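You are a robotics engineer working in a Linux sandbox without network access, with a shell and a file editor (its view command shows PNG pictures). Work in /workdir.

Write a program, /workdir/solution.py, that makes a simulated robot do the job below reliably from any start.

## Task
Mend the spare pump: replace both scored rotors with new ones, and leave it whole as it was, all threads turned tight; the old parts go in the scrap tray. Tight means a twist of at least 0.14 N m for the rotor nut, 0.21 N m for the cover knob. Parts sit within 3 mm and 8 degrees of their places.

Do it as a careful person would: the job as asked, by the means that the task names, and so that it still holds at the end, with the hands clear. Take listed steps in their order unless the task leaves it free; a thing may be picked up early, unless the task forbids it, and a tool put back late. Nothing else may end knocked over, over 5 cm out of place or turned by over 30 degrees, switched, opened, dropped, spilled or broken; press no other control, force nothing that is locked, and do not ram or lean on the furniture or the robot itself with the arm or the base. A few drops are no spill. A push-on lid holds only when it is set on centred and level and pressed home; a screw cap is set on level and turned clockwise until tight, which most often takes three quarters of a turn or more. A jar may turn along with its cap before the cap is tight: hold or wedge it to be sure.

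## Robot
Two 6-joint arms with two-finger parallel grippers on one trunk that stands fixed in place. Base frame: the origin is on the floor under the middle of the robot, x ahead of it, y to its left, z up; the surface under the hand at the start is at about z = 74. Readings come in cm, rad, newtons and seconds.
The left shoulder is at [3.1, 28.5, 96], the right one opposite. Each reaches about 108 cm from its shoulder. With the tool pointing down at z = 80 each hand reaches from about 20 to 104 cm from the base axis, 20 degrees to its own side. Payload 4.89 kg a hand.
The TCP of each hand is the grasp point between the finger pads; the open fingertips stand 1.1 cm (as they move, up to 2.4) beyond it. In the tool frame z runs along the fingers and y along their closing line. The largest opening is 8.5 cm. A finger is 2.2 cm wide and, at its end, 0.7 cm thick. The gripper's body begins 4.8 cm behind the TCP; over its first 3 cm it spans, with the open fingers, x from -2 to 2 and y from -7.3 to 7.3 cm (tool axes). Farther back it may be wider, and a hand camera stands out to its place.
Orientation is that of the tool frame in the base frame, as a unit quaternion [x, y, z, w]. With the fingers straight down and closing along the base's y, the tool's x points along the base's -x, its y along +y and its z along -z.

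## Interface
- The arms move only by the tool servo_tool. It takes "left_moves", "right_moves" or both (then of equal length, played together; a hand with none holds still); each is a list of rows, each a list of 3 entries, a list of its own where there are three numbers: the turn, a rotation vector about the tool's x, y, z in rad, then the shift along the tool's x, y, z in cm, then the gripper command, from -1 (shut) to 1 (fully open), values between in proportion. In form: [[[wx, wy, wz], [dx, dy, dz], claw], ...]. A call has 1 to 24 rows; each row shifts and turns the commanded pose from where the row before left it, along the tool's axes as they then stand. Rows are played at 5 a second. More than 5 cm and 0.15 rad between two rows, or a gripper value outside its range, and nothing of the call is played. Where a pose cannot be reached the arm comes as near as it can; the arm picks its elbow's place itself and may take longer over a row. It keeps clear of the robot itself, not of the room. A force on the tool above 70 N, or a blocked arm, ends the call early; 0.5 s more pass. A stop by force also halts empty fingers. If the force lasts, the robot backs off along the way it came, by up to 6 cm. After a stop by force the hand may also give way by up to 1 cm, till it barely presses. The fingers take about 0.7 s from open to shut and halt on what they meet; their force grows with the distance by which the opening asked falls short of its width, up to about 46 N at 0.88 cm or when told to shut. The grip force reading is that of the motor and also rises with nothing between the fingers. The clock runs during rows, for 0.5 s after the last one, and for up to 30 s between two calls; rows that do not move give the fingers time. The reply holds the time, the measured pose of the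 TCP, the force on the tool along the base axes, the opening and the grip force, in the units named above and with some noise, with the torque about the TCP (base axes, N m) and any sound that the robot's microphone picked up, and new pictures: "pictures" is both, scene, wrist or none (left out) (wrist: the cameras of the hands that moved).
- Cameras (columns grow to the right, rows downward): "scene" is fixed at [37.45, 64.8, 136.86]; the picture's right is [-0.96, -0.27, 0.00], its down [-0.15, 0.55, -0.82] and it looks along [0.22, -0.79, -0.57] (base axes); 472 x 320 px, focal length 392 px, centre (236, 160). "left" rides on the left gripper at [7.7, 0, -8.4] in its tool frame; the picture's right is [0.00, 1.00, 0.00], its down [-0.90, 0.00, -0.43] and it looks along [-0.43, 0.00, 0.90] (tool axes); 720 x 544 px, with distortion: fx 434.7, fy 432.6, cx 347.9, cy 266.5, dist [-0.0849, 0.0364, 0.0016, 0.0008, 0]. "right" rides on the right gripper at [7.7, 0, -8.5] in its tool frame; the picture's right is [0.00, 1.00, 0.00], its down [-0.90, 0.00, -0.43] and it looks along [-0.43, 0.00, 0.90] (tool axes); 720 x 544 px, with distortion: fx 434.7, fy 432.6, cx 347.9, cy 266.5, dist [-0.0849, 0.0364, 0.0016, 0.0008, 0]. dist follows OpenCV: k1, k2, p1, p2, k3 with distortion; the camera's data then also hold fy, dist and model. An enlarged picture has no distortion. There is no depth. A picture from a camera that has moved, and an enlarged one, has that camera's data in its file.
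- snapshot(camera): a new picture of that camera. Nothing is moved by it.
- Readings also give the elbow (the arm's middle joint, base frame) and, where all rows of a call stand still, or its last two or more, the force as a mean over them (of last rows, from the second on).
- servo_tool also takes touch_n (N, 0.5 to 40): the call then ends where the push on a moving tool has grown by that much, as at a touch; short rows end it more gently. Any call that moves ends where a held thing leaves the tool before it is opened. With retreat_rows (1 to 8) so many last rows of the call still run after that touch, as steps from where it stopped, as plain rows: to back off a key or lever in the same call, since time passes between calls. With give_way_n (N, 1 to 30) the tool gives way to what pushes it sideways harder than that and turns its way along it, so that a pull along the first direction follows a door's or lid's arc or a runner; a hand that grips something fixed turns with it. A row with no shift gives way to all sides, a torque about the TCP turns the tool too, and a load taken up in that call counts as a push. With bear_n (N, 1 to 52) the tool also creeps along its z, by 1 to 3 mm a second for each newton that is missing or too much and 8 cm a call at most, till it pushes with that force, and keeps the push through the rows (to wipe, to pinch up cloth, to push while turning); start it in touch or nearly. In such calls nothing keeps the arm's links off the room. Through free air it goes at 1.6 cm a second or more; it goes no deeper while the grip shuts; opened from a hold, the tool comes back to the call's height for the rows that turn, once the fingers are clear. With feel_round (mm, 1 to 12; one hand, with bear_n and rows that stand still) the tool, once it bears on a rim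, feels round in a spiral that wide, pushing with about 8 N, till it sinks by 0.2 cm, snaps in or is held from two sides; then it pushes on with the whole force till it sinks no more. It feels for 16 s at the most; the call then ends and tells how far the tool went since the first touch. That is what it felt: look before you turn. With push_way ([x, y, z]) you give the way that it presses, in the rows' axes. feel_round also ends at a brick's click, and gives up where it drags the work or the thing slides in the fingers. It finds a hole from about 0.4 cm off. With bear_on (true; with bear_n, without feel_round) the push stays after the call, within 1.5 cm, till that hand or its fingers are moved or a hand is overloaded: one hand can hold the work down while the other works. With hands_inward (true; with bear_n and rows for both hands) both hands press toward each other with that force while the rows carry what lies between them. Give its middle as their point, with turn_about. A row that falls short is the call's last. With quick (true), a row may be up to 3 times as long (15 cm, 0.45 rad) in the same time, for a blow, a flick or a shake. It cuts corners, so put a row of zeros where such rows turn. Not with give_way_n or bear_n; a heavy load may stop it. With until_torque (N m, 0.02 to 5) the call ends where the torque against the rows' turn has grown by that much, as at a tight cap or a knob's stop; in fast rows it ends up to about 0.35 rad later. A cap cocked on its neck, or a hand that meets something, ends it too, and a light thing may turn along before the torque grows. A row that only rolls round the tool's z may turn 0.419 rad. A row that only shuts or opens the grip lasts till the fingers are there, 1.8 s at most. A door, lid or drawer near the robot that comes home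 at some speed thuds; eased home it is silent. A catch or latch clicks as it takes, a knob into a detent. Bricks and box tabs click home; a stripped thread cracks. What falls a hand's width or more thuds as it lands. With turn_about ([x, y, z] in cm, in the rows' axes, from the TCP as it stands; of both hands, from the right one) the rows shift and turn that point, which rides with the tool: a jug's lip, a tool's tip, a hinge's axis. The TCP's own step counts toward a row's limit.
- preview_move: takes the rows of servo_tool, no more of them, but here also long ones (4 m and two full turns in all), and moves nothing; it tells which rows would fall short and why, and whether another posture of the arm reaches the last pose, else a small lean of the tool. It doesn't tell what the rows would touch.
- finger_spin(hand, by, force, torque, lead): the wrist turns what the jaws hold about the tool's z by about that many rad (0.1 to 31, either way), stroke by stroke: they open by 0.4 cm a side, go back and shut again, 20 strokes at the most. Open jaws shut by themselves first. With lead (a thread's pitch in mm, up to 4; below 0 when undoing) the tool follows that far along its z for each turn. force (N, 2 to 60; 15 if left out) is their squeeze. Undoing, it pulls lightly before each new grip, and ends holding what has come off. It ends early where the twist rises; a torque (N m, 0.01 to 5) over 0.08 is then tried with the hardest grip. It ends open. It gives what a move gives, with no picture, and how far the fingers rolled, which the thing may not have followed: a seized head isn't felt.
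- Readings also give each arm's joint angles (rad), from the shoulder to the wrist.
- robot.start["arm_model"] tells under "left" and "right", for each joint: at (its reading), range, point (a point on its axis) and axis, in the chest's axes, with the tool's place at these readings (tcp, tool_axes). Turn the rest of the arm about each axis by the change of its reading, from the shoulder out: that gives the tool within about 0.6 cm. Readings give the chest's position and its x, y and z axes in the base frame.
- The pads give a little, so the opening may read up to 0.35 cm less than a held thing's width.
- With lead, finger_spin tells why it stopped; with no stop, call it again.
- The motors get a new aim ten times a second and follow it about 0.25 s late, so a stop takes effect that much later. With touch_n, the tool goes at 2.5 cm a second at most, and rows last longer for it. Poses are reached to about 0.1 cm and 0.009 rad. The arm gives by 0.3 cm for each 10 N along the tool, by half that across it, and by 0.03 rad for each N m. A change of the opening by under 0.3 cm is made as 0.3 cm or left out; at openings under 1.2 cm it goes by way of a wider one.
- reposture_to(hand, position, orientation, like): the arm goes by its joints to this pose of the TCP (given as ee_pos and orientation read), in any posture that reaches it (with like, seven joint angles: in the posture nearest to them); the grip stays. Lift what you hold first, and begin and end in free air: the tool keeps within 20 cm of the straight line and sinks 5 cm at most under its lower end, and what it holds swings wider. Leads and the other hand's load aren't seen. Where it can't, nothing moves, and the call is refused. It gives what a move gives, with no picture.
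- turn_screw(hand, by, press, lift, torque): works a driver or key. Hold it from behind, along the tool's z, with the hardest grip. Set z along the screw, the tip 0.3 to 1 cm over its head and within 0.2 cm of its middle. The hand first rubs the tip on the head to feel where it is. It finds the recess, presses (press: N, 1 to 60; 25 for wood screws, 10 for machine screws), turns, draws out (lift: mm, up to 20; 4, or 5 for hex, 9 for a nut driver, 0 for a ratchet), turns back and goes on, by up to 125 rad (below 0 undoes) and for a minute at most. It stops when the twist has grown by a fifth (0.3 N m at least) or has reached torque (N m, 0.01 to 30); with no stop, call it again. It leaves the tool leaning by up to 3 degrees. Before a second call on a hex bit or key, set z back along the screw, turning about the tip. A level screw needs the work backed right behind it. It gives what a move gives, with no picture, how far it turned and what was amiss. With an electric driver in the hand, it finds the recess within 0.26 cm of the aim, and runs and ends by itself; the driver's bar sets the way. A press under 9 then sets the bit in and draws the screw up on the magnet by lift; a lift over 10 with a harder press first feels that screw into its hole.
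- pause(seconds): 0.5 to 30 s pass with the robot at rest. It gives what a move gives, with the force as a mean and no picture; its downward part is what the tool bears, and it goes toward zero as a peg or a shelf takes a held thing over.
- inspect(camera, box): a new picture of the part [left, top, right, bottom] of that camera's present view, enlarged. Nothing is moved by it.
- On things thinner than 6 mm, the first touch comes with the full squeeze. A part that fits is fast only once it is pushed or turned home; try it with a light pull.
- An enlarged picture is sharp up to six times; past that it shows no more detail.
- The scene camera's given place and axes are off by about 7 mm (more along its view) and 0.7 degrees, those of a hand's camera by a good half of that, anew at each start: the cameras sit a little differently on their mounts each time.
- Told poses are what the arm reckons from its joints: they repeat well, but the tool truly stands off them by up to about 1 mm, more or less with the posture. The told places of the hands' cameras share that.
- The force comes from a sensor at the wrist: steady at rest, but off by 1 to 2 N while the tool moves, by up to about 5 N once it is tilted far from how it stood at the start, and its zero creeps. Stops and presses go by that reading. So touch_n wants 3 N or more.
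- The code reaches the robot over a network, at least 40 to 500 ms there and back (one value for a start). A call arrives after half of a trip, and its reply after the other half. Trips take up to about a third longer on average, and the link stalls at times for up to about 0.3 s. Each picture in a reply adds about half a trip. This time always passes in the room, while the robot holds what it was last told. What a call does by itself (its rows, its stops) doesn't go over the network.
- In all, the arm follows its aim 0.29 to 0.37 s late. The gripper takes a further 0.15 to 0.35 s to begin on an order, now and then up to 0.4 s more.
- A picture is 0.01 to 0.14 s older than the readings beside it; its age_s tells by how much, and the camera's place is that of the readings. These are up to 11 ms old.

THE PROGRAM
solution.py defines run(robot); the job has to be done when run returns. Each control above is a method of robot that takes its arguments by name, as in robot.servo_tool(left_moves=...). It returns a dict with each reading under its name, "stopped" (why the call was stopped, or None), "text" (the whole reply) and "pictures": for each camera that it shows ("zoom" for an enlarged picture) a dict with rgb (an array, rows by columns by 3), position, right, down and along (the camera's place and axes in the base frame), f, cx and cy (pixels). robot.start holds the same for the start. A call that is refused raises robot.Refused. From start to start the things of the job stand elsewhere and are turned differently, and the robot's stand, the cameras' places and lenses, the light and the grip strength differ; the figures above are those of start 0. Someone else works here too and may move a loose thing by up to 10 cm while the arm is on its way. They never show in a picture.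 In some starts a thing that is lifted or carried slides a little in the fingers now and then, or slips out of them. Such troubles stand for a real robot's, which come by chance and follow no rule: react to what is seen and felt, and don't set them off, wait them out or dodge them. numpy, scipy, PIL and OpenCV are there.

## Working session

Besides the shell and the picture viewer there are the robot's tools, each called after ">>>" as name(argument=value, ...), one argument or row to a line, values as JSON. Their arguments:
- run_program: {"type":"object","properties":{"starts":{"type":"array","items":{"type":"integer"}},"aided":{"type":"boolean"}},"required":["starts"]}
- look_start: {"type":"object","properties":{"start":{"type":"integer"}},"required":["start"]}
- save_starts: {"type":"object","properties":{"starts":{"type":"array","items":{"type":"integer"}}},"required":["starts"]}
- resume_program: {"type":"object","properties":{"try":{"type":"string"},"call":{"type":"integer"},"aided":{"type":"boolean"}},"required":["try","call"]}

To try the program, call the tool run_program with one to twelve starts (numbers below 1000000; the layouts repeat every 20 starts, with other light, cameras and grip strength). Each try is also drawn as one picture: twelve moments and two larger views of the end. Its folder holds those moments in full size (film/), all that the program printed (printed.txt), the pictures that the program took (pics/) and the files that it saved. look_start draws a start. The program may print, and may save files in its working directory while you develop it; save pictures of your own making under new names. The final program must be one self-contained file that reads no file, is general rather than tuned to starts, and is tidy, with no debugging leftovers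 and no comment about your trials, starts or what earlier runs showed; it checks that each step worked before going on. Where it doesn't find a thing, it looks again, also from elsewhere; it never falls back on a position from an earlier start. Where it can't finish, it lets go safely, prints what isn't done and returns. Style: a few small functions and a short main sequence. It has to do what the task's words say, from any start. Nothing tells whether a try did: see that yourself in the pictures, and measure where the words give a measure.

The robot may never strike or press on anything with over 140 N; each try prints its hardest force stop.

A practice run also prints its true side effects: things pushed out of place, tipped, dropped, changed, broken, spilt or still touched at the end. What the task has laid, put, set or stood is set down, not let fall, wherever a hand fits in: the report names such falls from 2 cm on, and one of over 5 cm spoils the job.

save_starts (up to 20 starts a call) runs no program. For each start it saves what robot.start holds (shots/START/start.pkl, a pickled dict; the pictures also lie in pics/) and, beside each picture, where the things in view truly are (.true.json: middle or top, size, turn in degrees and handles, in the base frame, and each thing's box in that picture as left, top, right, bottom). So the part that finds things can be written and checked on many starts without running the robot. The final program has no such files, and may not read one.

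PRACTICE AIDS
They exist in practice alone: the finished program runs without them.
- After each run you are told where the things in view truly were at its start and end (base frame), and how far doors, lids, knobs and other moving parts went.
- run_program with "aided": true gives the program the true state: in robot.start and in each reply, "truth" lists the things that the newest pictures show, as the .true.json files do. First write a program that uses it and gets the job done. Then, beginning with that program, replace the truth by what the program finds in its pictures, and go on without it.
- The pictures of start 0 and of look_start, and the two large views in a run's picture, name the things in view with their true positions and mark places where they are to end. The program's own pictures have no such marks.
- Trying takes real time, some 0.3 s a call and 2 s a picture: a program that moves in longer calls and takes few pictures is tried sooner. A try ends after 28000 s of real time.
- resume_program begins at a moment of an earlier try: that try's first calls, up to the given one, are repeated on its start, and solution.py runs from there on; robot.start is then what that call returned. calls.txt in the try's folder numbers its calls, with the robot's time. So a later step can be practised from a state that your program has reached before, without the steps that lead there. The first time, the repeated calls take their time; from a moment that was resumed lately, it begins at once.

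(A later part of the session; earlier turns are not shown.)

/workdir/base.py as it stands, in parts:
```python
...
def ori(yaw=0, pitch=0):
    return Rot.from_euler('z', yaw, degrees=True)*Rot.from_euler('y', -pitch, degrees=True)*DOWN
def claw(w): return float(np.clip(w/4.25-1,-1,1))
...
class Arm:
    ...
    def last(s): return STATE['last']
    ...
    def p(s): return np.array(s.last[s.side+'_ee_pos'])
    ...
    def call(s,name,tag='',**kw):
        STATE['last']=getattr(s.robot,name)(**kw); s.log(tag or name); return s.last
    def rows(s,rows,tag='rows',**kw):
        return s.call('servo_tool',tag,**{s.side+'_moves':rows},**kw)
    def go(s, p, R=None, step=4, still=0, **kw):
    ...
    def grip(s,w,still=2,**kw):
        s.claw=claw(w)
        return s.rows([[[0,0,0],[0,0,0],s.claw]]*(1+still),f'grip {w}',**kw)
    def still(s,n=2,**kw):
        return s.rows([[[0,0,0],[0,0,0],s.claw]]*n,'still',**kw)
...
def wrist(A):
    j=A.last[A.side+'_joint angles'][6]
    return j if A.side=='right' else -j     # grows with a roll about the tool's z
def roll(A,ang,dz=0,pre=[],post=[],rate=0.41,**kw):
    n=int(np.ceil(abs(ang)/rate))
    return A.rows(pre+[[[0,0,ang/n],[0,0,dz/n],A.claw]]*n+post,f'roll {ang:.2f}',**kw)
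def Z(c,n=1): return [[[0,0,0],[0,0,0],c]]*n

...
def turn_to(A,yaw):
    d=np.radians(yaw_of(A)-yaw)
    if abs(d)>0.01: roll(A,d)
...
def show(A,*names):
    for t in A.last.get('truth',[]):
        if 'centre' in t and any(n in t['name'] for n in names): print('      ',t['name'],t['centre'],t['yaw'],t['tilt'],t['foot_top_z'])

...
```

```bash
cd /workdir; cat runs/007*/printed.txt | cut -c1-170; ls runs/007*/pics/*.png | xargs -n1 basename | tr '\n' ' '; tail -1 runs/007*/calls.txt
```

```text
 754.3 r go [71.5   2.75 90.  ]       p[71.5   2.74 90.06] e[-0.12  0.23  0.34] F[ 0.  -0.9  1.4] T[ 0.14 -0.01  0.07] gap 3.39 gf 0.2  
 756.8 r go [71.5   2.75 86.15]       p[71.5   2.73 86.16] e[-0.12 -0.34 -0.23] F[-0.2 -0.1  0.2] T[ 0.02 -0.01  0.04] gap 3.39 gf 0.0  
 759.4 r roll 2.47                    p[71.52  2.72 86.14] e[-141.57   -0.11   -0.32] F[ 0.  -0.1  1.2] T[0.04 0.02 0.03] gap 3.08 gf 0.1  
 764.1 r roll -5.80                   p[71.47  2.76 86.28] e[-169.09   -0.13   -0.1 ] F[-0.5  2.   0.4] T[0.1  0.06 0.04] gap 2.21 gf 45.5  
 765.6 r pull                         p[71.49  2.74 86.54] e[-169.22   -0.14   -0.22] F[-0.1 -0.2  0.2] T[ 0.03 -0.02  0.03] gap 2.21 gf 45.3  
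 766.7 r go [71.49  2.74 90.54]       p[71.48  2.71 90.56] e[-169.22   -0.14   -0.22] F[0.4 0.  0.7] T[0.03 0.07 0.02] gap 2.21 gf 46.4  
       rotor nut [71.5, 2.7, 88.7] 69.0 0 [88.0, 89.3]
       rotor nut [55.1, -14.0, 74.6] -120.0 0 [74.0, 75.3]
 769.5 r roll 3.33                    p[71.49  2.71 90.54] e[ 0.46 -0.12 -0.34] F[ 0.4 -0.1  0.6] T[0.03 0.07 0.03] gap 2.21 gf 45.6  
 772.0 r go [ 55. -20.  90.]          p[ 54.87 -19.82  90.  ] e[-0.11  0.11  0.11] F[ 0.4 -0.2  0.4] T[0.03 0.08 0.02] gap 2.21 gf 45.6  
 773.8 r go [ 55. -20.  78.]          p[ 55.1  -20.03  77.93] e[-0.11  0.11  0.11] F[ 0.4 -0.4  0.8] T[0.05 0.06 0.05] gap 2.21 gf 46.1  
 776.4 r go [ 55. -20.  76.]          p[ 55.01 -20.04  76.56] e[-0.11  0.11  0.11] F[ 1.1 -0.1  1.9] T[0.   0.11 0.04] gap 2.21 gf 45.7 stopped in row 10 (right hand): th
 778.5 r grip 3.6                     p[ 55.01 -20.04  76.56] e[-0.11  0.11  0.11] F[ 1.  -0.1  1.2] T[0.01 0.11 0.04] gap 3.56 gf 0.1  
 780.2 r go [ 55. -20.  90.]          p[ 54.88 -19.97  90.02] e[-0.12 -0.57 -0.23] F[ 0.  -0.1  0.3] T[0.03 0.01 0.03] gap 3.56 gf 0.1  
       rotor nut [55.0, -20.1, 74.6] -122.0 0 [74.0, 75.3]
       rotor nut [55.1, -14.0, 74.6] -120.0 0 [74.0, 75.3]
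 782.8 r go [71.5   2.75 90.  ]       p[71.43  2.75 89.87] e[-0.11  0.34  0.11] F[-0.1 -0.3  0.9] T[ 0.06 -0.02  0.02] gap 3.56 gf 0.1  
 786.0 r go [71.5   2.75 84.1 ]       p[71.58  2.74 84.2 ] e[ 0.23 -0.23 -0.11] F[-0.1 -0.4  0.9] T[ 0.06 -0.01  0.06] gap 3.56 gf 0.1  
 788.0 r grip 0                       p[71.57  2.77 84.2 ] e[ 0.23 -0.23  0.  ] F[-0.7  0.7  1.7] T[0.15 0.06 0.03] gap 2.49 gf 45.7  
 791.4 r go [71.5   2.75 90.  ]       p[71.52  2.71 89.92] e[ 0.23 -0.23 -0.11] F[ 0.1  0.3 -2.8] T[-0.05 -0.01  0.02] gap 2.49 gf 45.2  
       scored rotor [71.4, 2.7, 86.8] 0.0 0 [85.0, 88.6]
       scored rotor [67.5, -31.4, 76.2] -90.0 0 [74.4, 78.0]
 794.0 r go [ 67.4 -25.   90. ]       p[ 67.19 -24.9   90.01] e[-0.23  0.23 -0.23] F[-0.6 -0.4 -2.6] T[ 0.06 -0.05  0.05] gap 2.49 gf 45.3  
 795.5 r go [ 67.4 -25.   81. ]       p[ 67.46 -24.96  81.05] e[-0.34 -0.    0.34] F[ 0.1 -0.1 -1.8] T[0.   0.02 0.04] gap 2.49 gf 46.0  
 798.7 r go [ 67.4 -25.   78. ]       p[ 67.47 -25.    79.3 ] e[0.11 0.   0.11] F[ 0.5 -0.4 -1.3] T[0.03 0.   0.04] gap 2.49 gf 45.7 stopped in row 13 (right hand): the f
       scored rotor [67.4, -25.0, 76.2] 0.0 0 [74.4, 78.0]
       scored rotor [67.5, -31.4, 76.2] -90.0 0 [74.4, 78.0]
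 800.6 r grip 3.8                     p[ 67.47 -25.    79.3 ] e[0.11 0.11 0.11] F[ 0.3 -0.5  1.2] T[0.06 0.04 0.05] gap 3.81 gf 0.0  
 802.3 r go [ 67.4 -25.   95. ]       p[ 67.36 -24.98  94.94] e[0.11 0.   0.11] F[ 0.2 -0.7  0.3] T[0.1  0.04 0.02] gap 3.81 gf 0.0  
 804.1 r go [ 55. -30. 100.]          p[ 54.99 -29.93 100.03] e[ 0.11 -0.11 -0.34] F[-0.2 -0.6  0.4] T[ 0.09 -0.02  0.02] gap 3.81 gf 0.1  
 806.0 l go [49.4 18.1 92. ]          p[49.44 18.07 91.99] e[20.87  0.13  0.09] F[-1.1 -0.4 -0.5] T[ 0.05 -0.13  0.  ] gap 4.48 gf 0.2  
 807.6 l go [49.4 18.1 81. ]          p[49.39 18.11 80.97] e[20.87 -0.02 -0.11] F[-1.3 -0.2 -0.7] T[ 0.03 -0.17 -0.01] gap 4.48 gf 0.1  
 809.5 l go [49.4 18.1 78.8]          p[49.41 18.09 78.88] e[21.56 -0.02 -0.11] F[-1.2 -0.2 -0.1] T[ 0.01 -0.15  0.  ] gap 4.48 gf 0.3  
 811.9 l grip 0                       p[49.4  18.09 78.87] e[21.56 -0.16 -0.2 ] F[-1.  -0.3 -0.2] T[ 0.   -0.16  0.02] gap 2.49 gf 46.4  
 813.6 l go [49.4 18.1 92. ]          p[49.36 18.14 91.95] e[20.98  0.06  0.34] F[-1.2 -0.2 -3.4] T[ 0.02 -0.14 -0.03] gap 2.49 gf 45.5  
       new rotor [49.3, 18.1, 88.9] -159.0 1 [87.1, 90.7]
       new rotor [68.9, 14.5, 75.8] -166.0 0 [74.0, 77.6]
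 816.4 l go [71.5  -1.75 92.  ]       p[71.46 -1.89 92.09] e[90.    0.16 -0.32] F[-1.  -0.2 -3.7] T[ 0.   -0.12 -0.01] gap 2.49 gf 45.6  
       new rotor [71.4, -2.0, 89.0] -90.0 0 [87.1, 90.8]
       new rotor [68.9, 14.5, 75.8] -166.0 0 [74.0, 77.6]
 817.6 l go [71.5  -1.75 89.5 ]       p[71.56 -1.75 89.49] e[90.   -0.16  0.32] F[-1.1 -0.1 -3.3] T[ 0.02 -0.14  0.  ] gap 2.49 gf 45.5  
 818.7 l go [71.5  -1.75 89.5 ]       p[71.44 -1.8  89.51] e[90.    0.16 -0.32] F[-1.2 -0.4 -3.2] T[ 0.06 -0.14 -0.01] gap 2.49 gf 45.8  
 819.8 l go [71.5  -1.75 89.5 ]       p[71.57 -1.66 89.5 ] e[90.   -0.16  0.32] F[-1.4 -0.3 -3.7] T[ 0.04 -0.16 -0.01] gap 2.49 gf 45.9  
 820.8 l go [71.5  -1.75 89.5 ]       p[71.49 -1.79 89.5 ] e[90.    0.16 -0.32] F[-0.7 -0.4 -3.9] T[ 0.06 -0.08  0.  ] gap 2.49 gf 46.1  
 826.4 l go [71.5  -1.75 83.8 ]       p[71.51 -1.73 84.2 ] e[90.   -0.24 -0.24] F[-0.6 -0.7 -2.6] T[ 0.07 -0.12  0.01] gap 2.49 gf 45.6 stopped in row 23 (left hand): the
       new rotor [71.5, -1.8, 81.1] -90.0 0 [79.3, 82.9]
       new rotor [68.9, 14.5, 75.8] -166.0 0 [74.0, 77.6]
 828.2 l grip 3.6                     p[71.5  -1.74 84.2 ] e[90.   -0.32 -0.16] F[-0.6 -0.4 -0.5] T[ 0.06 -0.06 -0.01] gap 3.61 gf 0.1  
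 829.5 l go [71.5  -1.75 92.  ]       p[71.45 -1.86 91.99] e[90.   -0.08  0.24] F[-1.4 -0.4 -0.7] T[ 0.06 -0.17 -0.02] gap 3.61 gf 0.0  
       new rotor [71.5, -1.8, 81.1] -90.0 0 [79.3, 82.9]
       new rotor [68.9, 14.5, 75.8] -166.0 0 [74.0, 77.6]
 832.5 l go [68.9 14.5 92. ]          p[69.01 14.59 92.03] e[13.89  0.   -0.  ] F[-0.9 -0.4 -0.6] T[ 0.04 -0.1  -0.01] gap 3.61 gf 0.0  
 834.1 l go [68.9 14.5 81. ]          p[68.8  14.42 80.99] e[13.89  0.13  0.1 ] F[-0.8  0.2 -0.1] T[-0.04 -0.08 -0.01] gap 3.61 gf 0.0  
 835.1 l go [68.9 14.5 81. ]          p[68.93 14.57 81.02] e[13.89  0.01  0.11] F[-1.4 -0.3 -0.3] T[ 0.03 -0.18 -0.01] gap 3.61 gf 0.0  
 836.2 l go [68.9 14.5 81. ]          p[68.97 14.48 81.02] e[13.89  0.01  0.11] F[-1.1 -0.1 -0.2] T[ 0.   -0.13 -0.02] gap 3.61 gf 0.1  
 837.3 l go [68.9 14.5 81. ]          p[68.85 14.46 81.01] e[14.25 -0.04 -0.34] F[-1.1 -0.3 -0.3] T[ 0.05 -0.14 -0.02] gap 3.61 gf 0.0  
 839.2 l go [68.9 14.5 78.8]          p[68.87 14.52 78.74] e[13.78  0.14  0.21] F[-1.3 -0.5 -0.7] T[ 0.06 -0.17 -0.01] gap 3.61 gf 0.0  
 841.4 l grip 0                       p[68.84 14.53 78.82] e[13.89  0.01  0.11] F[-1.7  0.2  1.1] T[ 0.05 -0.18  0.  ] gap 2.49 gf 45.9  
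 843.2 l go [68.9 14.5 92. ]          p[68.91 14.52 91.9 ] e[13.89  0.13  0.1 ] F[-1.3 -0.1 -3.6] T[ 0.   -0.13 -0.03] gap 2.49 gf 46.3  
       new rotor [71.5, -1.8, 81.1] -90.0 0 [79.3, 82.9]
       new rotor [69.0, 14.5, 88.9] -166.0 0 [87.1, 90.7]
 845.0 l go [71.5   2.75 92.  ]       p[71.57  2.74 92.08] e[ 0.   -0.11 -0.  ] F[-1.   0.  -4.2] T[-0.01 -0.1  -0.01] gap 2.49 gf 45.7  
       new rotor [71.5, -1.8, 81.1] -90.0 0 [79.3, 82.9]
       new rotor [71.6, 2.7, 89.1] 180.0 0 [87.2, 90.9]
 846.2 l go [71.5   2.75 89.5 ]       p[71.49  2.7  89.49] e[ 0.   -0.11 -0.  ] F[-1.  -0.1 -4.1] T[ 0.01 -0.13 -0.02] gap 2.49 gf 45.9  
 847.2 l go [71.5   2.75 89.5 ]       p[71.48  2.72 89.48] e[ 0.  0. -0.] F[-1.3  0.  -4.1] T[-0.01 -0.17 -0.02] gap 2.49 gf 45.7  
 852.8 l go [71.5   2.75 83.8 ]       p[71.45  2.79 84.13] e[ 0.   -0.11 -0.  ] F[-1.1 -0.6 -2.6] T[ 0.06 -0.1   0.  ] gap 2.49 gf 45.8 stopped in row 23 (left hand): the
       new rotor [71.5, -1.8, 81.1] -90.0 0 [79.3, 82.9]
       new rotor [71.5, 2.8, 81.1] 180.0 0 [79.3, 82.9]
 854.8 l grip 3.6                     p[71.45  2.79 84.13] e[ 0.  0. -0.] F[-0.9 -0.2 -0.8] T[ 0.03 -0.1  -0.01] gap 3.61 gf 0.0  
 856.1 l go [71.5   2.75 92.  ]       p[71.55  2.75 92.03] e[ 0.    0.23 -0.23] F[-1.  -0.1 -1. ] T[-0.01 -0.11 -0.03] gap 3.61 gf 0.1  
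       new rotor [71.5, -1.8, 81.1] -90.0 0 [79.3, 82.9]
       new rotor [71.5, 2.8, 81.1] 180.0 0 [79.3, 82.9]
 858.7 l go [ 55.  25. 100.]          p[54.88 24.93 99.95] e[-0.   -0.11 -0.11] F[-0.7 -0.5 -0.8] T[ 0.08 -0.08 -0.02] gap 3.61 gf 0.0  
227_right.png 233_right.png 236_right.png 238_right.png 241_right.png 243_right.png 245_left.png 247_left.png 248_left.png 249_left.png 250_left.png 255_left.png 258_left.png 259_left.png 264_left.png 265_left.png 266_left.png 267_left.png 270_left.png 272_left.png 238 858.7 s servo_tool
```

```bash
cd /workdir; cat > solution.py <<'EOF'
import sys; sys.path.insert(0,'/workdir')
from base import *
def run(robot):
    L=Arm(robot,'left',claw(3.6))
    R=Arm(robot,'right',claw(3.6))
    for k,((x,y),ty) in enumerate(zip(((55.08,-14.0),(55.02,-20.08)),(-1.75,2.75))):
        turn_to(R,0)
        R.go([x,y,90],ori(0))
        R.go([x,y,80],ori(0))
        R.go([x,y,76.6],ori(0),step=0.5,touch_n=8)
        R.grip(0)
        R.go([x,y,90],ori(0),pictures='wrist'); show(R,'nut')
        R.go([71.5,ty,90],ori(0))
        roll(R,-2.9-wrist(R))
        R.go([71.5,ty,87.5])
        R.go([71.5,ty,85],step=0.15,touch_n=4,pictures='wrist'); show(R,'nut')
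        R.still(3)
        if k==0:
            for s in range(9):
                roll(R,5.8,5.8/6.283*0.1,pre=Z(-1),until_torque=0.1,rate=0.41 if s<5 else 0.25,pictures='wrist'); show(R,'nut')
                if R.last['stopped']: break
                R.claw=claw(3.2)
                roll(R,-2.9-wrist(R),pre=Z(R.claw))
                R.claw=-1
            R.still(3)
            for i in range(25):
                if wrist(R)>2.9:
                    R.claw=claw(3.2)
                    roll(R,-2,pre=Z(R.claw)); R.claw=-1; R.grip(0)
                roll(R,0.04,post=Z(-1,2))
            R.still(pictures='wrist'); show(R,'nut')
        else:
            for s in range(5):
                r=R.call('finger_spin',hand='right',by=31,lead=1.0,torque=0.25); show(R,'nut')
                if r['stopped']: break
            print(r['text'])
        R.grip(3.6)
        R.go([71.5,ty,90],pictures='wrist'); show(R,'nut')
EOF
```

```text
(no output)
```

>>> resume_program(
  try="007_start0",
  call=238,
  aided=true,
)

```text
start 0: the program crashed; ended at 926 s after 21 calls; force stops 0; side effects: none; picture: runs/008_start0/film.png
truly, at the start (base frame, cm): new rotor middle [49.4, 18.1, 75.8], turned -159.0 degrees; new rotor middle [68.9, 14.5, 75.8], turned -166.0 degrees; pump cover middle [71.5, 0.5, 83.3], turned -90.0 degrees; cover knob middle [71.5, 7.3, 84.5], turned -90.0 degrees; cover knob middle [71.5, -6.3, 84.5], turned -90.0 degrees; scrap tray top [67.4, -28.2, 74.4], turned -117.0 degrees; scrap tray middle [67.4, -28.2, 75.5], turned -117.0 degrees
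truly, at the end (base frame, cm): new rotor middle [71.5, -1.8, 81.1], turned -90.0 degrees; new rotor middle [71.5, 2.8, 81.1], turned 180.0 degrees; pump cover middle [45.2, -5.0, 75.5], turned -90.0 degrees; rotor nut middle [55.0, -20.1, 74.6], turned -122.0 degrees; rotor nut middle [71.5, -1.8, 83.8], turned -163.0 degrees; cover knob middle [55.0, 8.0, 76.2], turned -89.0 degrees; cover knob middle [55.2, 1.2, 76.2], turned -105.0 degrees; scored rotor middle [67.4, -25.0, 76.2], turned 0.0 degrees; pump leaflet middle [93.8, 5.0, 87.3], turned -85.0 degrees; scrap tray middle [67.4, -28.3, 75.5], turned -117.0 degrees
l 5.80                    p[71.51 -1.68 86.05] e[-144.83   -0.11    0.03] F[-0.5  2.5  1.6] T[0.05 0.03 0.07] gap 2.21 gf 46.3  
       rotor nut [55.0, -20.1, 74.6] -122.0 0 [74.0, 75.3]
       rotor nut [71.5, -1.8, 84.1] 142.0 0 [83.4, 84.7]
 905.7 r roll -5.80                   p[71.53 -1.73 86.04] e[-172.32    0.11   -0.12] F[ 0.  -0.3  0.9] T[ 0.07 -0.02  0.04] gap 3.25 gf 0.1  
 910.9 r roll 5.80                    p[71.52 -1.65 85.92] e[-144.62   -0.11    0.03] F[-1.  2.  3.] T[ 0.08 -0.04  0.06] gap 2.21 gf 45.7  
       rotor nut [55.0, -20.1, 74.6] -122.0 0 [74.0, 75.3]
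       rotor nut [71.5, -1.8, 83.9] 169.0 0 [83.3, 84.6]
 915.5 r roll -5.80                   p[71.53 -1.71 85.9 ] e[-171.98    0.     -0.  ] F[ 0.1 -0.4  0.5] T[0.05 0.01 0.05] gap 3.16 gf 0.1  
 921.4 r roll 5.80                    p[71.53 -1.66 85.78] e[-144.47    0.03    0.11] F[-0.3  2.6  3.4] T[0.22 0.08 0.06] gap 2.21 gf 45.9  
       rotor nut [55.0, -20.1, 74.6] -122.0 0 [74.0, 75.3]
       rotor nut [71.5, -1.8, 83.8] -163.0 0 [83.2, 84.5]
 926.0 r roll -5.80                   p[71.51 -1.74 85.7 ] e[-171.85   -0.11    0.12] F[ 0.2 -0.2  1.1] T[0.02 0.03 0.02] gap 3.16 gf 0.0  
Traceback (most recent call last):
  File "solution.py", line 20, in run
    roll(R,5.8,5.8/6.283*0.1,pre=Z(-1),until_torque=0.1,rate=0.41 if s<5 else 0.25,pictures='wrist'); show(R,'nut')
    ~~~~^^^^^^^^^^^^^^^^^^^^^^^^^^^^^^^^^^^^^^^^^^^^^^^^^^^^^^^^^^^^^^^^^^^^^^^^^^^^^^^^^^^^^^^^^^^^
  File "/workdir/base.py", line 62, in roll
    return A.rows(pre+[[[0,0,ang/n],[0,0,dz/n],A.claw]]*n+post,f'roll {ang:.2f}',**kw)
           ~~~~~~^^^^^^^^^^^^^^^^^^^^^^^^^^^^^^^^^^^^^^^^^^^^^^^^^^^^^^^^^^^^^^^^^^^^^
  File "/workdir/base.py", line 33, in rows
    return s.call('servo_tool',tag,**{s.side+'_moves':rows},**kw)
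           ~~~~~~^^^^^^^^^^^^^^^^^^^^^^^^^^^^^^^^^^^^^^^^^^^^^^^^
  File "/workdir/base.py", line 31, in call
    STATE['last']=getattr(s.robot,name)(**kw); s.log(tag or name); return s.last
                  ~~~~~~~~~~~~~~~~~~~~~^^^^^^
Refused: the rows must be a list of 1 to 24 entries
```

```bash
cd /workdir; cat runs/008*/printed.txt | cut -c1-250; tail -1 runs/008*/calls.txt
```

```text
 860.6 r go [ 55.08 -14.    90.  ]    p[ 55.07 -13.98  90.  ] e[ 0.11 -0.   -0.23] F[0.2 0.  0.6] T[-0.01  0.01  0.05] gap 3.53 gf 0.0  
 862.0 r go [ 55.08 -14.    80.  ]    p[ 55.07 -14.02  80.06] e[ 0.12 -0.11  0.46] F[0.1 0.1 1.1] T[0.01 0.   0.07] gap 3.53 gf 0.0  
 864.3 r go [ 55.08 -14.    76.6 ]    p[ 55.07 -14.01  76.6 ] e[-0.46 -0.23 -0.  ] F[ 0.  -0.1  1. ] T[0.03 0.   0.05] gap 3.53 gf 0.1  
 866.4 r grip 0                       p[ 55.08 -14.01  76.6 ] e[-0.46  0.34 -0.11] F[ 0.1 -0.6  1.2] T[ 0.08 -0.01  0.05] gap 2.21 gf 46.2  
 868.1 r go [ 55.08 -14.    90.  ]    p[ 55.02 -13.95  90.01] e[ 0.11 -0.11  0.  ] F[ 0.  -0.6  0.7] T[0.09 0.   0.04] gap 2.21 gf 45.9  
       rotor nut [55.0, -20.1, 74.6] -122.0 0 [74.0, 75.3]
       rotor nut [55.0, -14.0, 88.1] -120.0 0 [87.4, 88.7]
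 870.3 r go [71.5  -1.75 90.  ]       p[71.48 -1.69 90.06] e[ 0.11 -0.11  0.  ] F[ 0.  -0.6  0.7] T[ 0.04 -0.04  0.05] gap 2.21 gf 46.5  
 872.7 r roll -3.27                   p[71.47 -1.7  90.01] e[-172.55   -0.1     0.24] F[0.  0.  0.6] T[ 0.   -0.02  0.04] gap 2.21 gf 45.8  
 873.8 r go [71.5  -1.75 87.5 ]       p[71.55 -1.87 87.56] e[-172.55   -0.1     0.24] F[0.4 0.  0.6] T[0.   0.05 0.06] gap 2.21 gf 46.1  
 876.5 r go [71.5  -1.75 85.  ]       p[71.53 -1.72 86.31] e[-172.55   -0.09    0.35] F[-0.5  0.9 -1.9] T[0.11 0.01 0.06] gap 2.16 gf 45.2 stopped in row 10 (right hand): the force on the tool changed by as much as was asked; the commanded pose now l
       rotor nut [55.0, -20.1, 74.6] -122.0 0 [74.0, 75.3]
       rotor nut [71.5, -1.8, 84.3] 59.0 0 [83.7, 85.0]
 878.1 r still                        p[71.54 -1.74 86.5 ] e[-172.2    -0.24   -0.1 ] F[-0.4 -0.2  0.4] T[ 0.09 -0.03  0.04] gap 2.16 gf 46.3  
 882.2 r roll 5.80                    p[71.53 -1.67 86.3 ] e[-144.25    0.07    0.22] F[-0.7  2.7  0.9] T[0.11 0.04 0.06] gap 2.16 gf 46.0  
       rotor nut [55.0, -20.1, 74.6] -122.0 0 [74.0, 75.3]
       rotor nut [71.5, -1.8, 84.3] 88.0 0 [83.6, 84.9]
 886.9 r roll -5.79                   p[71.55 -1.72 86.31] e[-172.55   -0.12   -0.11] F[ 0.1 -0.6  0.6] T[0.11 0.01 0.05] gap 3.16 gf 0.0  
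 891.5 r roll 5.80                    p[71.51 -1.66 86.2 ] e[-144.83   -0.22    0.07] F[-0.3  2.5  1.1] T[-0.01 -0.06  0.07] gap 2.21 gf 46.0  
       rotor nut [55.0, -20.1, 74.6] -122.0 0 [74.0, 75.3]
       rotor nut [71.5, -1.8, 84.2] 115.0 0 [83.5, 84.8]
 896.1 r roll -5.80                   p[71.52 -1.68 86.18] e[-172.2    -0.34    0.02] F[ 0.4 -0.5  1. ] T[0.06 0.03 0.03] gap 3.16 gf 0.0  
 901.3 r roll 5.80                    p[71.51 -1.68 86.05] e[-144.83   -0.11    0.03] F[-0.5  2.5  1.6] T[0.05 0.03 0.07] gap 2.21 gf 46.3  
       rotor nut [55.0, -20.1, 74.6] -122.0 0 [74.0, 75.3]
       rotor nut [71.5, -1.8, 84.1] 142.0 0 [83.4, 84.7]
 905.7 r roll -5.80                   p[71.53 -1.73 86.04] e[-172.32    0.11   -0.12] F[ 0.  -0.3  0.9] T[ 0.07 -0.02  0.04] gap 3.25 gf 0.1  
 910.9 r roll 5.80                    p[71.52 -1.65 85.92] e[-144.62   -0.11    0.03] F[-1.  2.  3.] T[ 0.08 -0.04  0.06] gap 2.21 gf 45.7  
       rotor nut [55.0, -20.1, 74.6] -122.0 0 [74.0, 75.3]
       rotor nut [71.5, -1.8, 83.9] 169.0 0 [83.3, 84.6]
 915.5 r roll -5.80                   p[71.53 -1.71 85.9 ] e[-171.98    0.     -0.  ] F[ 0.1 -0.4  0.5] T[0.05 0.01 0.05] gap 3.16 gf 0.1  
 921.4 r roll 5.80                    p[71.53 -1.66 85.78] e[-144.47    0.03    0.11] F[-0.3  2.6  3.4] T[0.22 0.08 0.06] gap 2.21 gf 45.9  
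       rotor nut [55.0, -20.1, 74.6] -122.0 0 [74.0, 75.3]
       rotor nut [71.5, -1.8, 83.8] -163.0 0 [83.2, 84.5]
 926.0 r roll -5.80                   p[71.51 -1.74 85.7 ] e[-171.85   -0.11    0.12] F[ 0.2 -0.2  1.1] T[0.02 0.03 0.02] gap 3.16 gf 0.0  
Traceback (most recent call last):
  File "solution.py", line 20, in run
    roll(R,5.8,5.8/6.283*0.1,pre=Z(-1),until_torque=0.1,rate=0.41 if s<5 else 0.25,pictures='wrist'); show(R,'nut')
    ~~~~^^^^^^^^^^^^^^^^^^^^^^^^^^^^^^^^^^^^^^^^^^^^^^^^^^^^^^^^^^^^^^^^^^^^^^^^^^^^^^^^^^^^^^^^^^^^
  File "/workdir/base.py", line 62, in roll
    return A.rows(pre+[[[0,0,ang/n],[0,0,dz/n],A.claw]]*n+post,f'roll {ang:.2f}',**kw)
           ~~~~~~^^^^^^^^^^^^^^^^^^^^^^^^^^^^^^^^^^^^^^^^^^^^^^^^^^^^^^^^^^^^^^^^^^^^^
  File "/workdir/base.py", line 33, in rows
    return s.call('servo_tool',tag,**{s.side+'_moves':rows},**kw)
           ~~~~~~^^^^^^^^^^^^^^^^^^^^^^^^^^^^^^^^^^^^^^^^^^^^^^^^
  File "/workdir/base.py", line 31, in call
    STATE['last']=getattr(s.robot,name)(**kw); s.log(tag or name); return s.last
                  ~~~~~~~~~~~~~~~~~~~~~^^^^^^
Refused: the rows must be a list of 1 to 24 entries
258 926.0 s servo_tool
```

```bash
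cd /workdir; cat > solution.py <<'EOF'
import sys; sys.path.insert(0,'/workdir')
from base import *
def run(robot):
    L=Arm(robot,'left',claw(3.6))
    R=Arm(robot,'right',-1)
    for k,((x,y),ty) in enumerate(zip(((55.08,-14.0),(55.02,-20.08)),(-1.75,2.75))):
        if k==1:
            turn_to(R,0)
            R.go([x,y,90],ori(0))
            R.go([x,y,80],ori(0))
            R.go([x,y,76.6],ori(0),step=0.5,touch_n=8)
            R.grip(0)
            R.go([x,y,90],ori(0),pictures='wrist'); show(R,'nut')
            R.go([71.5,ty,90],ori(0))
            R.go([71.5,ty,87.5])
            R.go([71.5,ty,85],step=0.15,touch_n=4,pictures='wrist'); show(R,'nut')
            R.still(3)
        if k==0:
            for s in range(9):
                roll(R,5.8,0,pre=Z(-1),until_torque=0.1,rate=0.41,pictures='wrist'); show(R,'nut')
                if R.last['stopped']: break
                R.claw=claw(3.2)
                roll(R,-2.9-wrist(R),pre=Z(R.claw)+[[[0,0,0],[0,0,0.06],R.claw]])
                R.claw=-1
            R.still(3)
            for i in range(25):
                if wrist(R)>2.9:
                    R.claw=claw(3.2)
                    roll(R,-2,pre=Z(R.claw)); R.claw=-1; R.grip(0)
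                roll(R,0.04,post=Z(-1,2))
            R.still(pictures='wrist'); show(R,'nut')
        else:
            for s in range(5):
                r=R.call('finger_spin',hand='right',by=31,lead=1.0,torque=0.25); show(R,'nut')
                if r['stopped']: break
            print(r['text'])
        R.grip(3.6)
        R.go([71.5,ty,90],pictures='wrist'); show(R,'nut')
EOF
```

```text
(no output)
```

>>> resume_program(
  try="008_start0",
  call=258,
  aided=true,
)

```text
start 0: the program ran to its end; ended at 1191 s after 49 calls; force stops 0; side effects: none; picture: runs/009_start0/film.png
truly, at the start (base frame, cm): new rotor middle [49.4, 18.1, 75.8], turned -159.0 degrees; new rotor middle [68.9, 14.5, 75.8], turned -166.0 degrees; pump cover middle [71.5, 0.5, 83.3], turned -90.0 degrees; cover knob middle [71.5, 7.3, 84.5], turned -90.0 degrees; cover knob middle [71.5, -6.3, 84.5], turned -90.0 degrees; scrap tray top [67.4, -28.2, 74.4], turned -117.0 degrees; scrap tray middle [67.4, -28.2, 75.5], turned -117.0 degrees
truly, at the end (base frame, cm): new rotor middle [71.5, -1.8, 81.1], turned -90.0 degrees; new rotor middle [71.5, 2.8, 81.1], turned 180.0 degrees; pump cover middle [45.2, -5.0, 75.5], turned -90.0 degrees; rotor nut middle [71.5, 2.7, 83.6], turned 107.0 degrees; rotor nut middle [71.5, -1.8, 83.6], turned -144.0 degrees; cover knob middle [55.0, 8.0, 76.2], turned -89.0 degrees; cover knob middle [55.2, 1.2, 76.2], turned -105.0 degrees; pump leaflet middle [93.8, 5.0, 87.3], turned -85.0 degrees; scrap tray middle [67.4, -28.3, 75.5], turned -117.0 degrees
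he tool got"]
       rotor nut [71.5, 2.7, 84.3] -127.0 0 [83.7, 85.0]
       rotor nut [71.5, -1.8, 83.6] -144.0 0 [82.9, 84.2]
1013.1 r still                        p[71.55  2.78 86.43] e[ 0.23 -0.34 -0.23] F[ 0.2 -0.4  0.8] T[0.08 0.01 0.06] gap 2.16 gf 45.9  
1078.1 r finger_spin                  p[71.46  2.78 86.2 ] e[-129.69    0.46   -0.09] F[ 0.7 -0.5  0.6] T[0.09 0.1  0.05] gap 3.28 gf 0.0  ['fingers rolled: 17.977', 'strokes: 7']
       rotor nut [71.5, 2.7, 84.0] -80.0 0 [83.4, 84.7]
       rotor nut [71.5, -1.8, 83.6] -144.0 0 [82.9, 84.2]
1141.3 r finger_spin                  p[71.46  2.81 85.86] e[-128.97   -0.32    0.66] F[0.5 0.  0.8] T[0.04 0.05 0.05] gap 3.28 gf 0.1  ['fingers rolled: 15.708', 'strokes: 6']
       rotor nut [71.5, 2.7, 83.7] 100.0 0 [83.1, 84.4]
       rotor nut [71.5, -1.8, 83.6] -144.0 0 [82.9, 84.2]
1187.7 r finger_spin                  p[71.46  2.79 85.82] e[36.72  0.11  0.69] F[ 0.8 -0.2  0.9] T[0.04 0.12 0.06] gap 3.28 gf 0.0 the twist at the wrist rose to the torque asked for ['fingers rolled: 6.388', 'strokes: 5', 'stopped: the twist at the wrist rose to the torque asked for']
       rotor nut [71.5, 2.7, 83.6] 107.0 0 [82.9, 84.2]
       rotor nut [71.5, -1.8, 83.6] -144.0 0 [82.9, 84.2]
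time_s: 1187.7
left_ee_pos: [54.9, 24.95, 99.96]
left_orientation: [0.0, 1.0, 0.0, 0.0]
left_force: [-1.7, -0.5, -0.9]
left_mean force: [-1.68, -0.15, -1.1]
left_ft_torque: [0.05, -0.21, -0.03]
left_finger_gap: 3.61
left_grip_force: 0.0
left_joint angles: [0.073, 0.082, 0.0, 1.859, 1.941, 1.571, 0.075]
left_elbow: [9.42, 41.01, 138.4]
right_ee_pos: [71.46, 2.79, 85.82]
right_orientation: [-0.315, 0.949, 0.006, 0.001]
right_force: [0.8, -0.2, 0.9]
right_mean force: [0.53, -0.16, 0.84]
right_ft_torque: [0.04, 0.12, 0.06]
right_finger_gap: 3.28
right_grip_force: 0.0
right_joint angles: [0.426, 0.838, 0.0, 1.11, 1.953, 1.559, -0.215]
right_elbow: [34.5, -28.31, 124.4]
chest position: [-0.0, -0.0, 96.01]
chest axes: [[1.0, 0.0, 0.0], [0.0, 1.0, 0.0], [0.0, 0.0, 1.0]]
fingers rolled: 6.388
strokes: 5
stopped: the twist at the wrist rose to the torque asked for
1189.1 r grip 3.6                     p[71.46  2.79 85.82] e[36.72  0.11  0.69] F[ 0.6 -0.3  0.7] T[0.07 0.09 0.05] gap 3.56 gf 0.0  
1190.4 r go [71.5   2.75 90.  ]       p[71.5   2.65 90.01] e[36.72 -0.    0.72] F[ 0.9 -0.9  0.1] T[0.14 0.14 0.04] gap 3.56 gf 0.1  
       rotor nut [71.5, 2.7, 83.6] 107.0 0 [82.9, 84.2]
       rotor nut [71.5, -1.8, 83.6] -144.0 0 [82.9, 84.2]
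```

```bash
cd /workdir; cat runs/009*/printed.txt | cut -c1-290; tail -1 runs/009*/calls.txt
```

```text
 933.6 r roll 5.80                    p[71.51 -1.67 85.58] e[-144.36    0.04    0.11] F[-0.7  2.8  1.2] T[0.24 0.09 0.08] gap 2.21 gf 46.4  
       rotor nut [55.0, -20.1, 74.6] -122.0 0 [74.0, 75.3]
       rotor nut [71.5, -1.8, 83.7] -135.0 0 [83.1, 84.4]
 938.5 r roll -5.80                   p[71.52 -1.76 85.67] e[-172.2    -0.23    0.02] F[-0.1 -0.2  0.6] T[ 0.03 -0.03  0.05] gap 3.16 gf 0.1  
 943.4 r roll 5.80                    p[71.49 -1.69 85.57] e[-144.14   -0.07    0.14] F[-1.   2.9  0.8] T[-0.01 -0.12  0.06] gap 2.16 gf 46.4  
       rotor nut [55.0, -20.1, 74.6] -122.0 0 [74.0, 75.3]
       rotor nut [71.5, -1.8, 83.6] -107.0 0 [83.0, 84.3]
 948.2 r roll -5.79                   p[71.49 -1.74 85.58] e[-172.55   -0.11    0.12] F[ 0.1 -0.1  0.7] T[0.03 0.02 0.03] gap 3.16 gf 0.1  
 950.1 r roll 5.80                    p[71.49 -1.72 85.57] e[160.77  -0.13   0.09] F[-0.4 -0.6  0.9] T[ 0.07 -0.11 -0.08] gap 2.21 gf 45.2 stopped in row 4 (right hand): the torque grew by the amount asked; the commanded pose is now the measured one ['stopped in row 4 (right hand): the tor
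       rotor nut [55.0, -20.1, 74.6] -122.0 0 [74.0, 75.3]
       rotor nut [71.5, -1.8, 83.6] -128.0 0 [82.9, 84.2]
 951.6 r still                        p[71.49 -1.71 85.57] e[163.56  -0.13   0.1 ] F[ 0.4 -0.1  0.9] T[ 0.03 -0.01 -0.02] gap 2.21 gf 46.5  
 953.1 r roll 0.04                    p[71.49 -1.71 85.57] e[161.7   -0.13   0.09] F[ 0.3 -0.5  0.7] T[0.08 0.   0.2 ] gap 2.21 gf 45.8  
 954.6 r roll 0.04                    p[71.49 -1.72 85.57] e[159.38  -0.13   0.09] F[-0.1 -0.1  0.9] T[ 0.   -0.04  0.18] gap 2.21 gf 45.7  
 956.1 r roll 0.04                    p[71.48 -1.72 85.57] e[157.16  -0.14   0.09] F[-0.3 -0.7  1.4] T[ 0.08 -0.09  0.22] gap 2.21 gf 46.3  
 957.6 r roll 0.04                    p[71.48 -1.73 85.57] e[155.18  -0.16   0.2 ] F[-0.3 -0.4  0.9] T[ 0.05 -0.04  0.23] gap 2.21 gf 45.8  
 959.0 r roll 0.04                    p[71.48 -1.73 85.57] e[152.93  -0.05   0.22] F[ 0.4 -0.2  0.7] T[-0.01  0.05  0.26] gap 2.21 gf 45.8  
 960.5 r roll 0.04                    p[71.48 -1.73 85.57] e[150.57  -0.06   0.22] F[-0.2 -0.6  0.8] T[ 0.06 -0.02  0.27] gap 2.21 gf 46.2  
 962.0 r roll 0.04                    p[71.48 -1.73 85.57] e[148.31  -0.17   0.19] F[ 0.2 -0.2  0.5] T[0.04 0.03 0.26] gap 2.21 gf 45.6  
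 963.5 r roll 0.04                    p[71.48 -1.73 85.57] e[145.81  -0.18   0.19] F[ 0.  -0.1  0.5] T[-0.01  0.    0.27] gap 2.21 gf 45.9  
 965.0 r roll 0.04                    p[71.47 -1.73 85.57] e[143.53  -0.18   0.18] F[ 0.6 -0.3  1.1] T[0.02 0.05 0.3 ] gap 2.21 gf 45.4  
 966.5 r roll 0.04                    p[71.47 -1.72 85.56] e[141.36  -0.18   0.18] F[-0.3 -0.2  0.8] T[ 0.02 -0.04  0.27] gap 2.21 gf 45.4  
 968.0 r roll 0.04                    p[71.46 -1.73 85.56] e[139.04  -0.19   0.17] F[ 0.  -0.5  0.6] T[0.1  0.03 0.26] gap 2.21 gf 45.7  
 969.5 r roll 0.04                    p[71.46 -1.72 85.56] e[136.67  -0.19   0.17] F[ 0.2 -0.3  0.5] T[0.04 0.05 0.25] gap 2.21 gf 45.3  
 971.0 r roll 0.04                    p[71.46 -1.72 85.56] e[134.61  -0.09   0.21] F[ 0.  -0.3  1. ] T[0.04 0.01 0.28] gap 2.16 gf 46.1  
 972.5 r roll 0.04                    p[71.45 -1.72 85.56] e[132.35  -0.2    0.16] F[ 0.3 -0.4  0.7] T[0.06 0.04 0.3 ] gap 2.16 gf 45.9  
 973.9 r roll 0.04                    p[71.45 -1.71 85.56] e[129.84  -0.05   0.1 ] F[0.  0.1 0.7] T[0.01 0.   0.33] gap 2.21 gf 45.7  
 975.4 r roll 0.04                    p[71.45 -1.71 85.56] e[127.69  -0.2    0.16] F[ 0.1 -0.2  0.2] T[0.04 0.01 0.3 ] gap 2.21 gf 46.0  
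 976.9 r roll 0.04                    p[71.44 -1.71 85.56] e[125.23  -0.15   0.05] F[-0.3 -0.5  0.8] T[ 0.07 -0.06  0.23] gap 2.21 gf 46.0  
 978.4 r roll 0.04                    p[71.44 -1.7  85.56] e[122.87  -0.26  -0.01] F[0.  0.1 0.5] T[ 0.01 -0.01  0.21] gap 2.21 gf 46.2  
 979.9 r roll 0.04                    p[71.44 -1.7  85.56] e[120.51  -0.26  -0.01] F[0.4 0.1 0.7] T[0.01 0.06 0.22] gap 2.21 gf 45.2  
 981.4 r roll 0.04                    p[71.44 -1.7  85.56] e[118.15  -0.1   -0.06] F[ 0.2 -0.2  0.1] T[0.03 0.03 0.23] gap 2.16 gf 45.4  
 982.8 r roll 0.04                    p[71.44 -1.69 85.56] e[115.99  -0.1   -0.06] F[0.  0.1 0.6] T[-0.01 -0.01  0.27] gap 2.21 gf 45.4  
 984.3 r roll 0.04                    p[71.44 -1.69 85.56] e[113.83  -0.1   -0.06] F[0.3 0.5 1. ] T[-0.07  0.02  0.29] gap 2.21 gf 45.7  
 985.8 r roll 0.04                    p[71.45 -1.71 85.57] e[111.51  -0.25  -0.03] F[ 0.8 -0.1  0.8] T[0.04 0.1  0.25] gap 2.21 gf 45.9  
 987.3 r roll 0.04                    p[71.45 -1.71 85.57] e[109.28  -0.25  -0.04] F[-0.3  0.   0.1] T[-0.01 -0.04  0.27] gap 2.21 gf 45.6  
 988.8 r roll 0.04                    p[71.45 -1.71 85.56] e[106.83  -0.25  -0.04] F[ 0.5 -0.4  0.6] T[0.05 0.03 0.28] gap 2.21 gf 45.9  
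 990.1 r still                        p[71.45 -1.71 85.56] e[106.67  -0.25  -0.04] F[ 0.7 -0.3  1. ] T[0.08 0.07 0.22] gap 2.21 gf 45.9  
       rotor nut [55.0, -20.1, 74.6] -122.0 0 [74.0, 75.3]
       rotor nut [71.5, -1.8, 83.6] -144.0 0 [82.9, 84.2]
 992.0 r grip 3.6                     p[71.46 -1.79 85.55] e[106.67  -0.09  -0.07] F[ 0.5 -0.5  0.5] T[0.08 0.05 0.05] gap 3.56 gf 0.0  
 993.3 r go [71.5  -1.75 90.  ]       p[71.51 -1.66 90.01] e[106.67  -0.25  -0.04] F[0.6 0.1 0. ] T[0.   0.08 0.04] gap 3.56 gf 0.0  
       rotor nut [55.0, -20.1, 74.6] -122.0 0 [74.0, 75.3]
       rotor nut [71.5, -1.8, 83.6] -144.0 0 [82.9, 84.2]
 995.3 r roll 1.86                    p[71.52 -1.69 90.02] e[-0.23 -0.11 -0.  ] F[ 1.  -0.2  1. ] T[0.05 0.13 0.04] gap 3.56 gf 0.1  
 997.8 r go [ 55.02 -20.08  90.  ]    p[ 54.99 -20.12  89.99] e[-0.23 -0.23 -0.  ] F[0.2 0.3 0.6] T[-0.02  0.01  0.04] gap 3.56 gf 0.1  
 999.2 r go [ 55.02 -20.08  80.  ]    p[ 55.08 -20.06  80.01] e[ 0.23  0.23 -0.12] F[ 0.2 -0.4  1.1] T[0.07 0.02 0.07] gap 3.56 gf 0.1  
1001.5 r go [ 55.02 -20.08  76.6 ]    p[ 54.97 -20.05  76.56] e[ 0.23  0.23 -0.12] F[ 0.  -0.1  0.8] T[ 0.06 -0.03  0.08] gap 3.56 gf 0.0  
1003.4 r grip 0                       p[ 54.97 -20.05  76.55] e[0.23 0.34 0.34] F[ 0.3 -0.3  0.8] T[0.05 0.03 0.05] gap 2.21 gf 46.1  
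1005.1 r go [ 55.02 -20.08  90.  ]    p[ 54.96 -20.06  89.98] e[-0.34 -0.11 -0.  ] F[0.1 0.4 0.4] T[-0.07  0.    0.04] gap 2.21 gf 45.4  
       rotor nut [55.0, -20.1, 88.1] -122.0 1 [87.4, 88.7]
       rotor nut [71.5, -1.8, 83.6] -144.0 0 [82.9, 84.2]
1007.6 r go [71.5   2.75 90.  ]       p[71.36  2.81 90.01] e[ 0.23 -0.34 -0.23] F[0.1 0.  0.4] T[-0.01 -0.02  0.04] gap 2.21 gf 46.0  
1008.7 r go [71.5   2.75 87.5 ]       p[71.54  2.74 87.5 ] e[ 0.11 -0.34 -0.23] F[ 0.5 -0.3  0.7] T[0.06 0.07 0.06] gap 2.21 gf 45.9  
1011.5 r go [71.5   2.75 85.  ]       p[71.53  2.79 86.24] e[ 0.23 -0.34 -0.11] F[ 1.   1.4 -1.9] T[ 0.04 -0.02  0.06] gap 2.16 gf 46.1 stopped in row 10 (right hand): the force on the tool changed by as much as was asked; the commanded pose now lies on the row's line, as far along as the 
       rotor nut [71.5, 2.7, 84.3] -127.0 0 [83.7, 85.0]
       rotor nut [71.5, -1.8, 83.6] -144.0 0 [82.9, 84.2]
1013.1 r still                        p[71.55  2.78 86.43] e[ 0.23 -0.34 -0.23] F[ 0.2 -0.4  0.8] T[0.08 0.01 0.06] gap 2.16 gf 45.9  
1078.1 r finger_spin                  p[71.46  2.78 86.2 ] e[-129.69    0.46   -0.09] F[ 0.7 -0.5  0.6] T[0.09 0.1  0.05] gap 3.28 gf 0.0  ['fingers rolled: 17.977', 'strokes: 7']
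       rotor nut [71.5, 2.7, 84.0] -80.0 0 [83.4, 84.7]
       rotor nut [71.5, -1.8, 83.6] -144.0 0 [82.9, 84.2]
1141.3 r finger_spin                  p[71.46  2.81 85.86] e[-128.97   -0.32    0.66] F[0.5 0.  0.8] T[0.04 0.05 0.05] gap 3.28 gf 0.1  ['fingers rolled: 15.708', 'strokes: 6']
       rotor nut [71.5, 2.7, 83.7] 100.0 0 [83.1, 84.4]
       rotor nut [71.5, -1.8, 83.6] -144.0 0 [82.9, 84.2]
1187.7 r finger_spin                  p[71.46  2.79 85.82] e[36.72  0.11  0.69] F[ 0.8 -0.2  0.9] T[0.04 0.12 0.06] gap 3.28 gf 0.0 the twist at the wrist rose to the torque asked for ['fingers rolled: 6.388', 'strokes: 5', 'stopped: the twist at the wrist rose to the torque asked for']
       rotor nut [71.5, 2.7, 83.6] 107.0 0 [82.9, 84.2]
       rotor nut [71.5, -1.8, 83.6] -144.0 0 [82.9, 84.2]
time_s: 1187.7
left_ee_pos: [54.9, 24.95, 99.96]
left_orientation: [0.0, 1.0, 0.0, 0.0]
left_force: [-1.7, -0.5, -0.9]
left_mean force: [-1.68, -0.15, -1.1]
left_ft_torque: [0.05, -0.21, -0.03]
left_finger_gap: 3.61
left_grip_force: 0.0
left_joint angles: [0.073, 0.082, 0.0, 1.859, 1.941, 1.571, 0.075]
left_elbow: [9.42, 41.01, 138.4]
right_ee_pos: [71.46, 2.79, 85.82]
right_orientation: [-0.315, 0.949, 0.006, 0.001]
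right_force: [0.8, -0.2, 0.9]
right_mean force: [0.53, -0.16, 0.84]
right_ft_torque: [0.04, 0.12, 0.06]
right_finger_gap: 3.28
right_grip_force: 0.0
right_joint angles: [0.426, 0.838, 0.0, 1.11, 1.953, 1.559, -0.215]
right_elbow: [34.5, -28.31, 124.4]
chest position: [-0.0, -0.0, 96.01]
chest axes: [[1.0, 0.0, 0.0], [0.0, 1.0, 0.0], [0.0, 0.0, 1.0]]
fingers rolled: 6.388
strokes: 5
stopped: the twist at the wrist rose to the torque asked for
1189.1 r grip 3.6                     p[71.46  2.79 85.82] e[36.72  0.11  0.69] F[ 0.6 -0.3  0.7] T[0.07 0.09 0.05] gap 3.56 gf 0.0  
1190.4 r go [71.5   2.75 90.  ]       p[71.5   2.65 90.01] e[36.72 -0.    0.72] F[ 0.9 -0.9  0.1] T[0.14 0.14 0.04] gap 3.56 gf 0.1  
       rotor nut [71.5, 2.7, 83.6] 107.0 0 [82.9, 84.2]
       rotor nut [71.5, -1.8, 83.6] -144.0 0 [82.9, 84.2]
307 1190.4 s servo_tool
```

```bash
cd /workdir; cat > solution.py <<'EOF'
import sys; sys.path.insert(0,'/workdir')
from base import *
def run(robot):
    L=Arm(robot,'left',claw(4.2))
    R=Arm(robot,'right',claw(6))
    R.go([60,-5,95],ori(90))
    R.go([45.2,-5,90],ori(90))
    R.go([45.2,-5,77.3],ori(90),step=1,touch_n=8)
    R.grip(0)
    R.go([45.2,-5,92],ori(90),pictures='wrist'); show(R,'cover')
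    R.go([71.5,0.5,92],ori(90),pictures='wrist'); show(R,'cover')
    for dx,dy in ((0.35,0),(0,0.2),(0,0)):
        R.go([71.5+dx,0.5+dy,88.5],ori(90))
        R.go([71.5+dx,0.5+dy,84.5],ori(90),step=0.2,touch_n=6,pictures='wrist'); show(R,'pump cover')
        if dx and R.p[2]>85.5:
            R.rows(Z(-1,5),'feel',bear_n=10,feel_round=5,pictures='wrist'); show(R,'pump cover')
    R.grip(6)
    R.go([71.5,0.5,95],ori(90),pictures='wrist'); show(R,'cover')
    R.go([55,-30,100],ori(0))
    x,y,ty=55,8,7.3
    L.go([x,y,90],ori(0))
    L.go([x,y,79.4],ori(0),step=1,touch_n=8)
    L.grip(0)
    L.go([x,y,95],ori(0),pictures='wrist'); show(L,'knob')
    L.go([71.5,ty,95],ori(0))
    roll(L,-2.9-wrist(L))
    for dx in (0.4,0.25,0.15,0):
        L.go([71.5+dx,ty,90.5])
        L.go([71.5+dx,ty,87],step=0.15,touch_n=4,pictures='wrist'); show(L,'knob')
    for s in range(9):
        roll(L,5.8,0.15,pre=Z(-1),until_torque=0.1); show(L,'knob')
        if L.last['stopped']: break
        L.claw=claw(3.9)
        roll(L,-2.9-wrist(L),pre=Z(L.claw)+[[[0,0,0],[0,0,-0.03],L.claw]])
        L.claw=-1
    for i in range(14):
        if wrist(L)>2.9:
            L.claw=claw(3.9)
            roll(L,-2,pre=Z(L.claw)); L.claw=-1; L.grip(0)
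        roll(L,0.08,post=Z(-1,2)); show(L,'knob')
    L.grip(4.2)
    L.go([71.5,ty,95],pictures='wrist'); show(L,'knob')
    turn_to(L,0)
    L.go([55,25,100],ori(0))
    print('rounding test')
    L.rows([[[0,0,0],[0.014,0.016,0.004],1]]*24)
    L.rows([[[0,0,0],[0.014,0.016,0.004],1]]*24)
    L.rows([[[0,0,0.0014],[0,0,0],1]]*24)
    L.rows([[[0,0,0.0014],[0,0,0],1]]*24)
    L.rows([[[0,0,-0.00044],[0,0,0],1]]*24)
    L.rows([[[0,0,-0.00044],[0,0,0],1]]*24)
    L.go([60,20,95],ori(0))
    for i in range(6):
        L.rows([[[0,0,0],[1,1,1],1]]*2)
        L.rows([[[0,0,0],[-1,-1,-1],1]]*2)
    for i in range(6):
        L.rows([[[0,0,0],[0,0,1],1]]*2)
        L.rows([[[0,0,0],[0,0,-1],1]]*2)
    for i in range(12):
        L.rows([[[0,0,0],[0.02,0,0],1]])
    for i in range(12):
        L.rows([[[0,0,0],[-0.02,0,0],1]])
EOF
```

```text
(no output)
```

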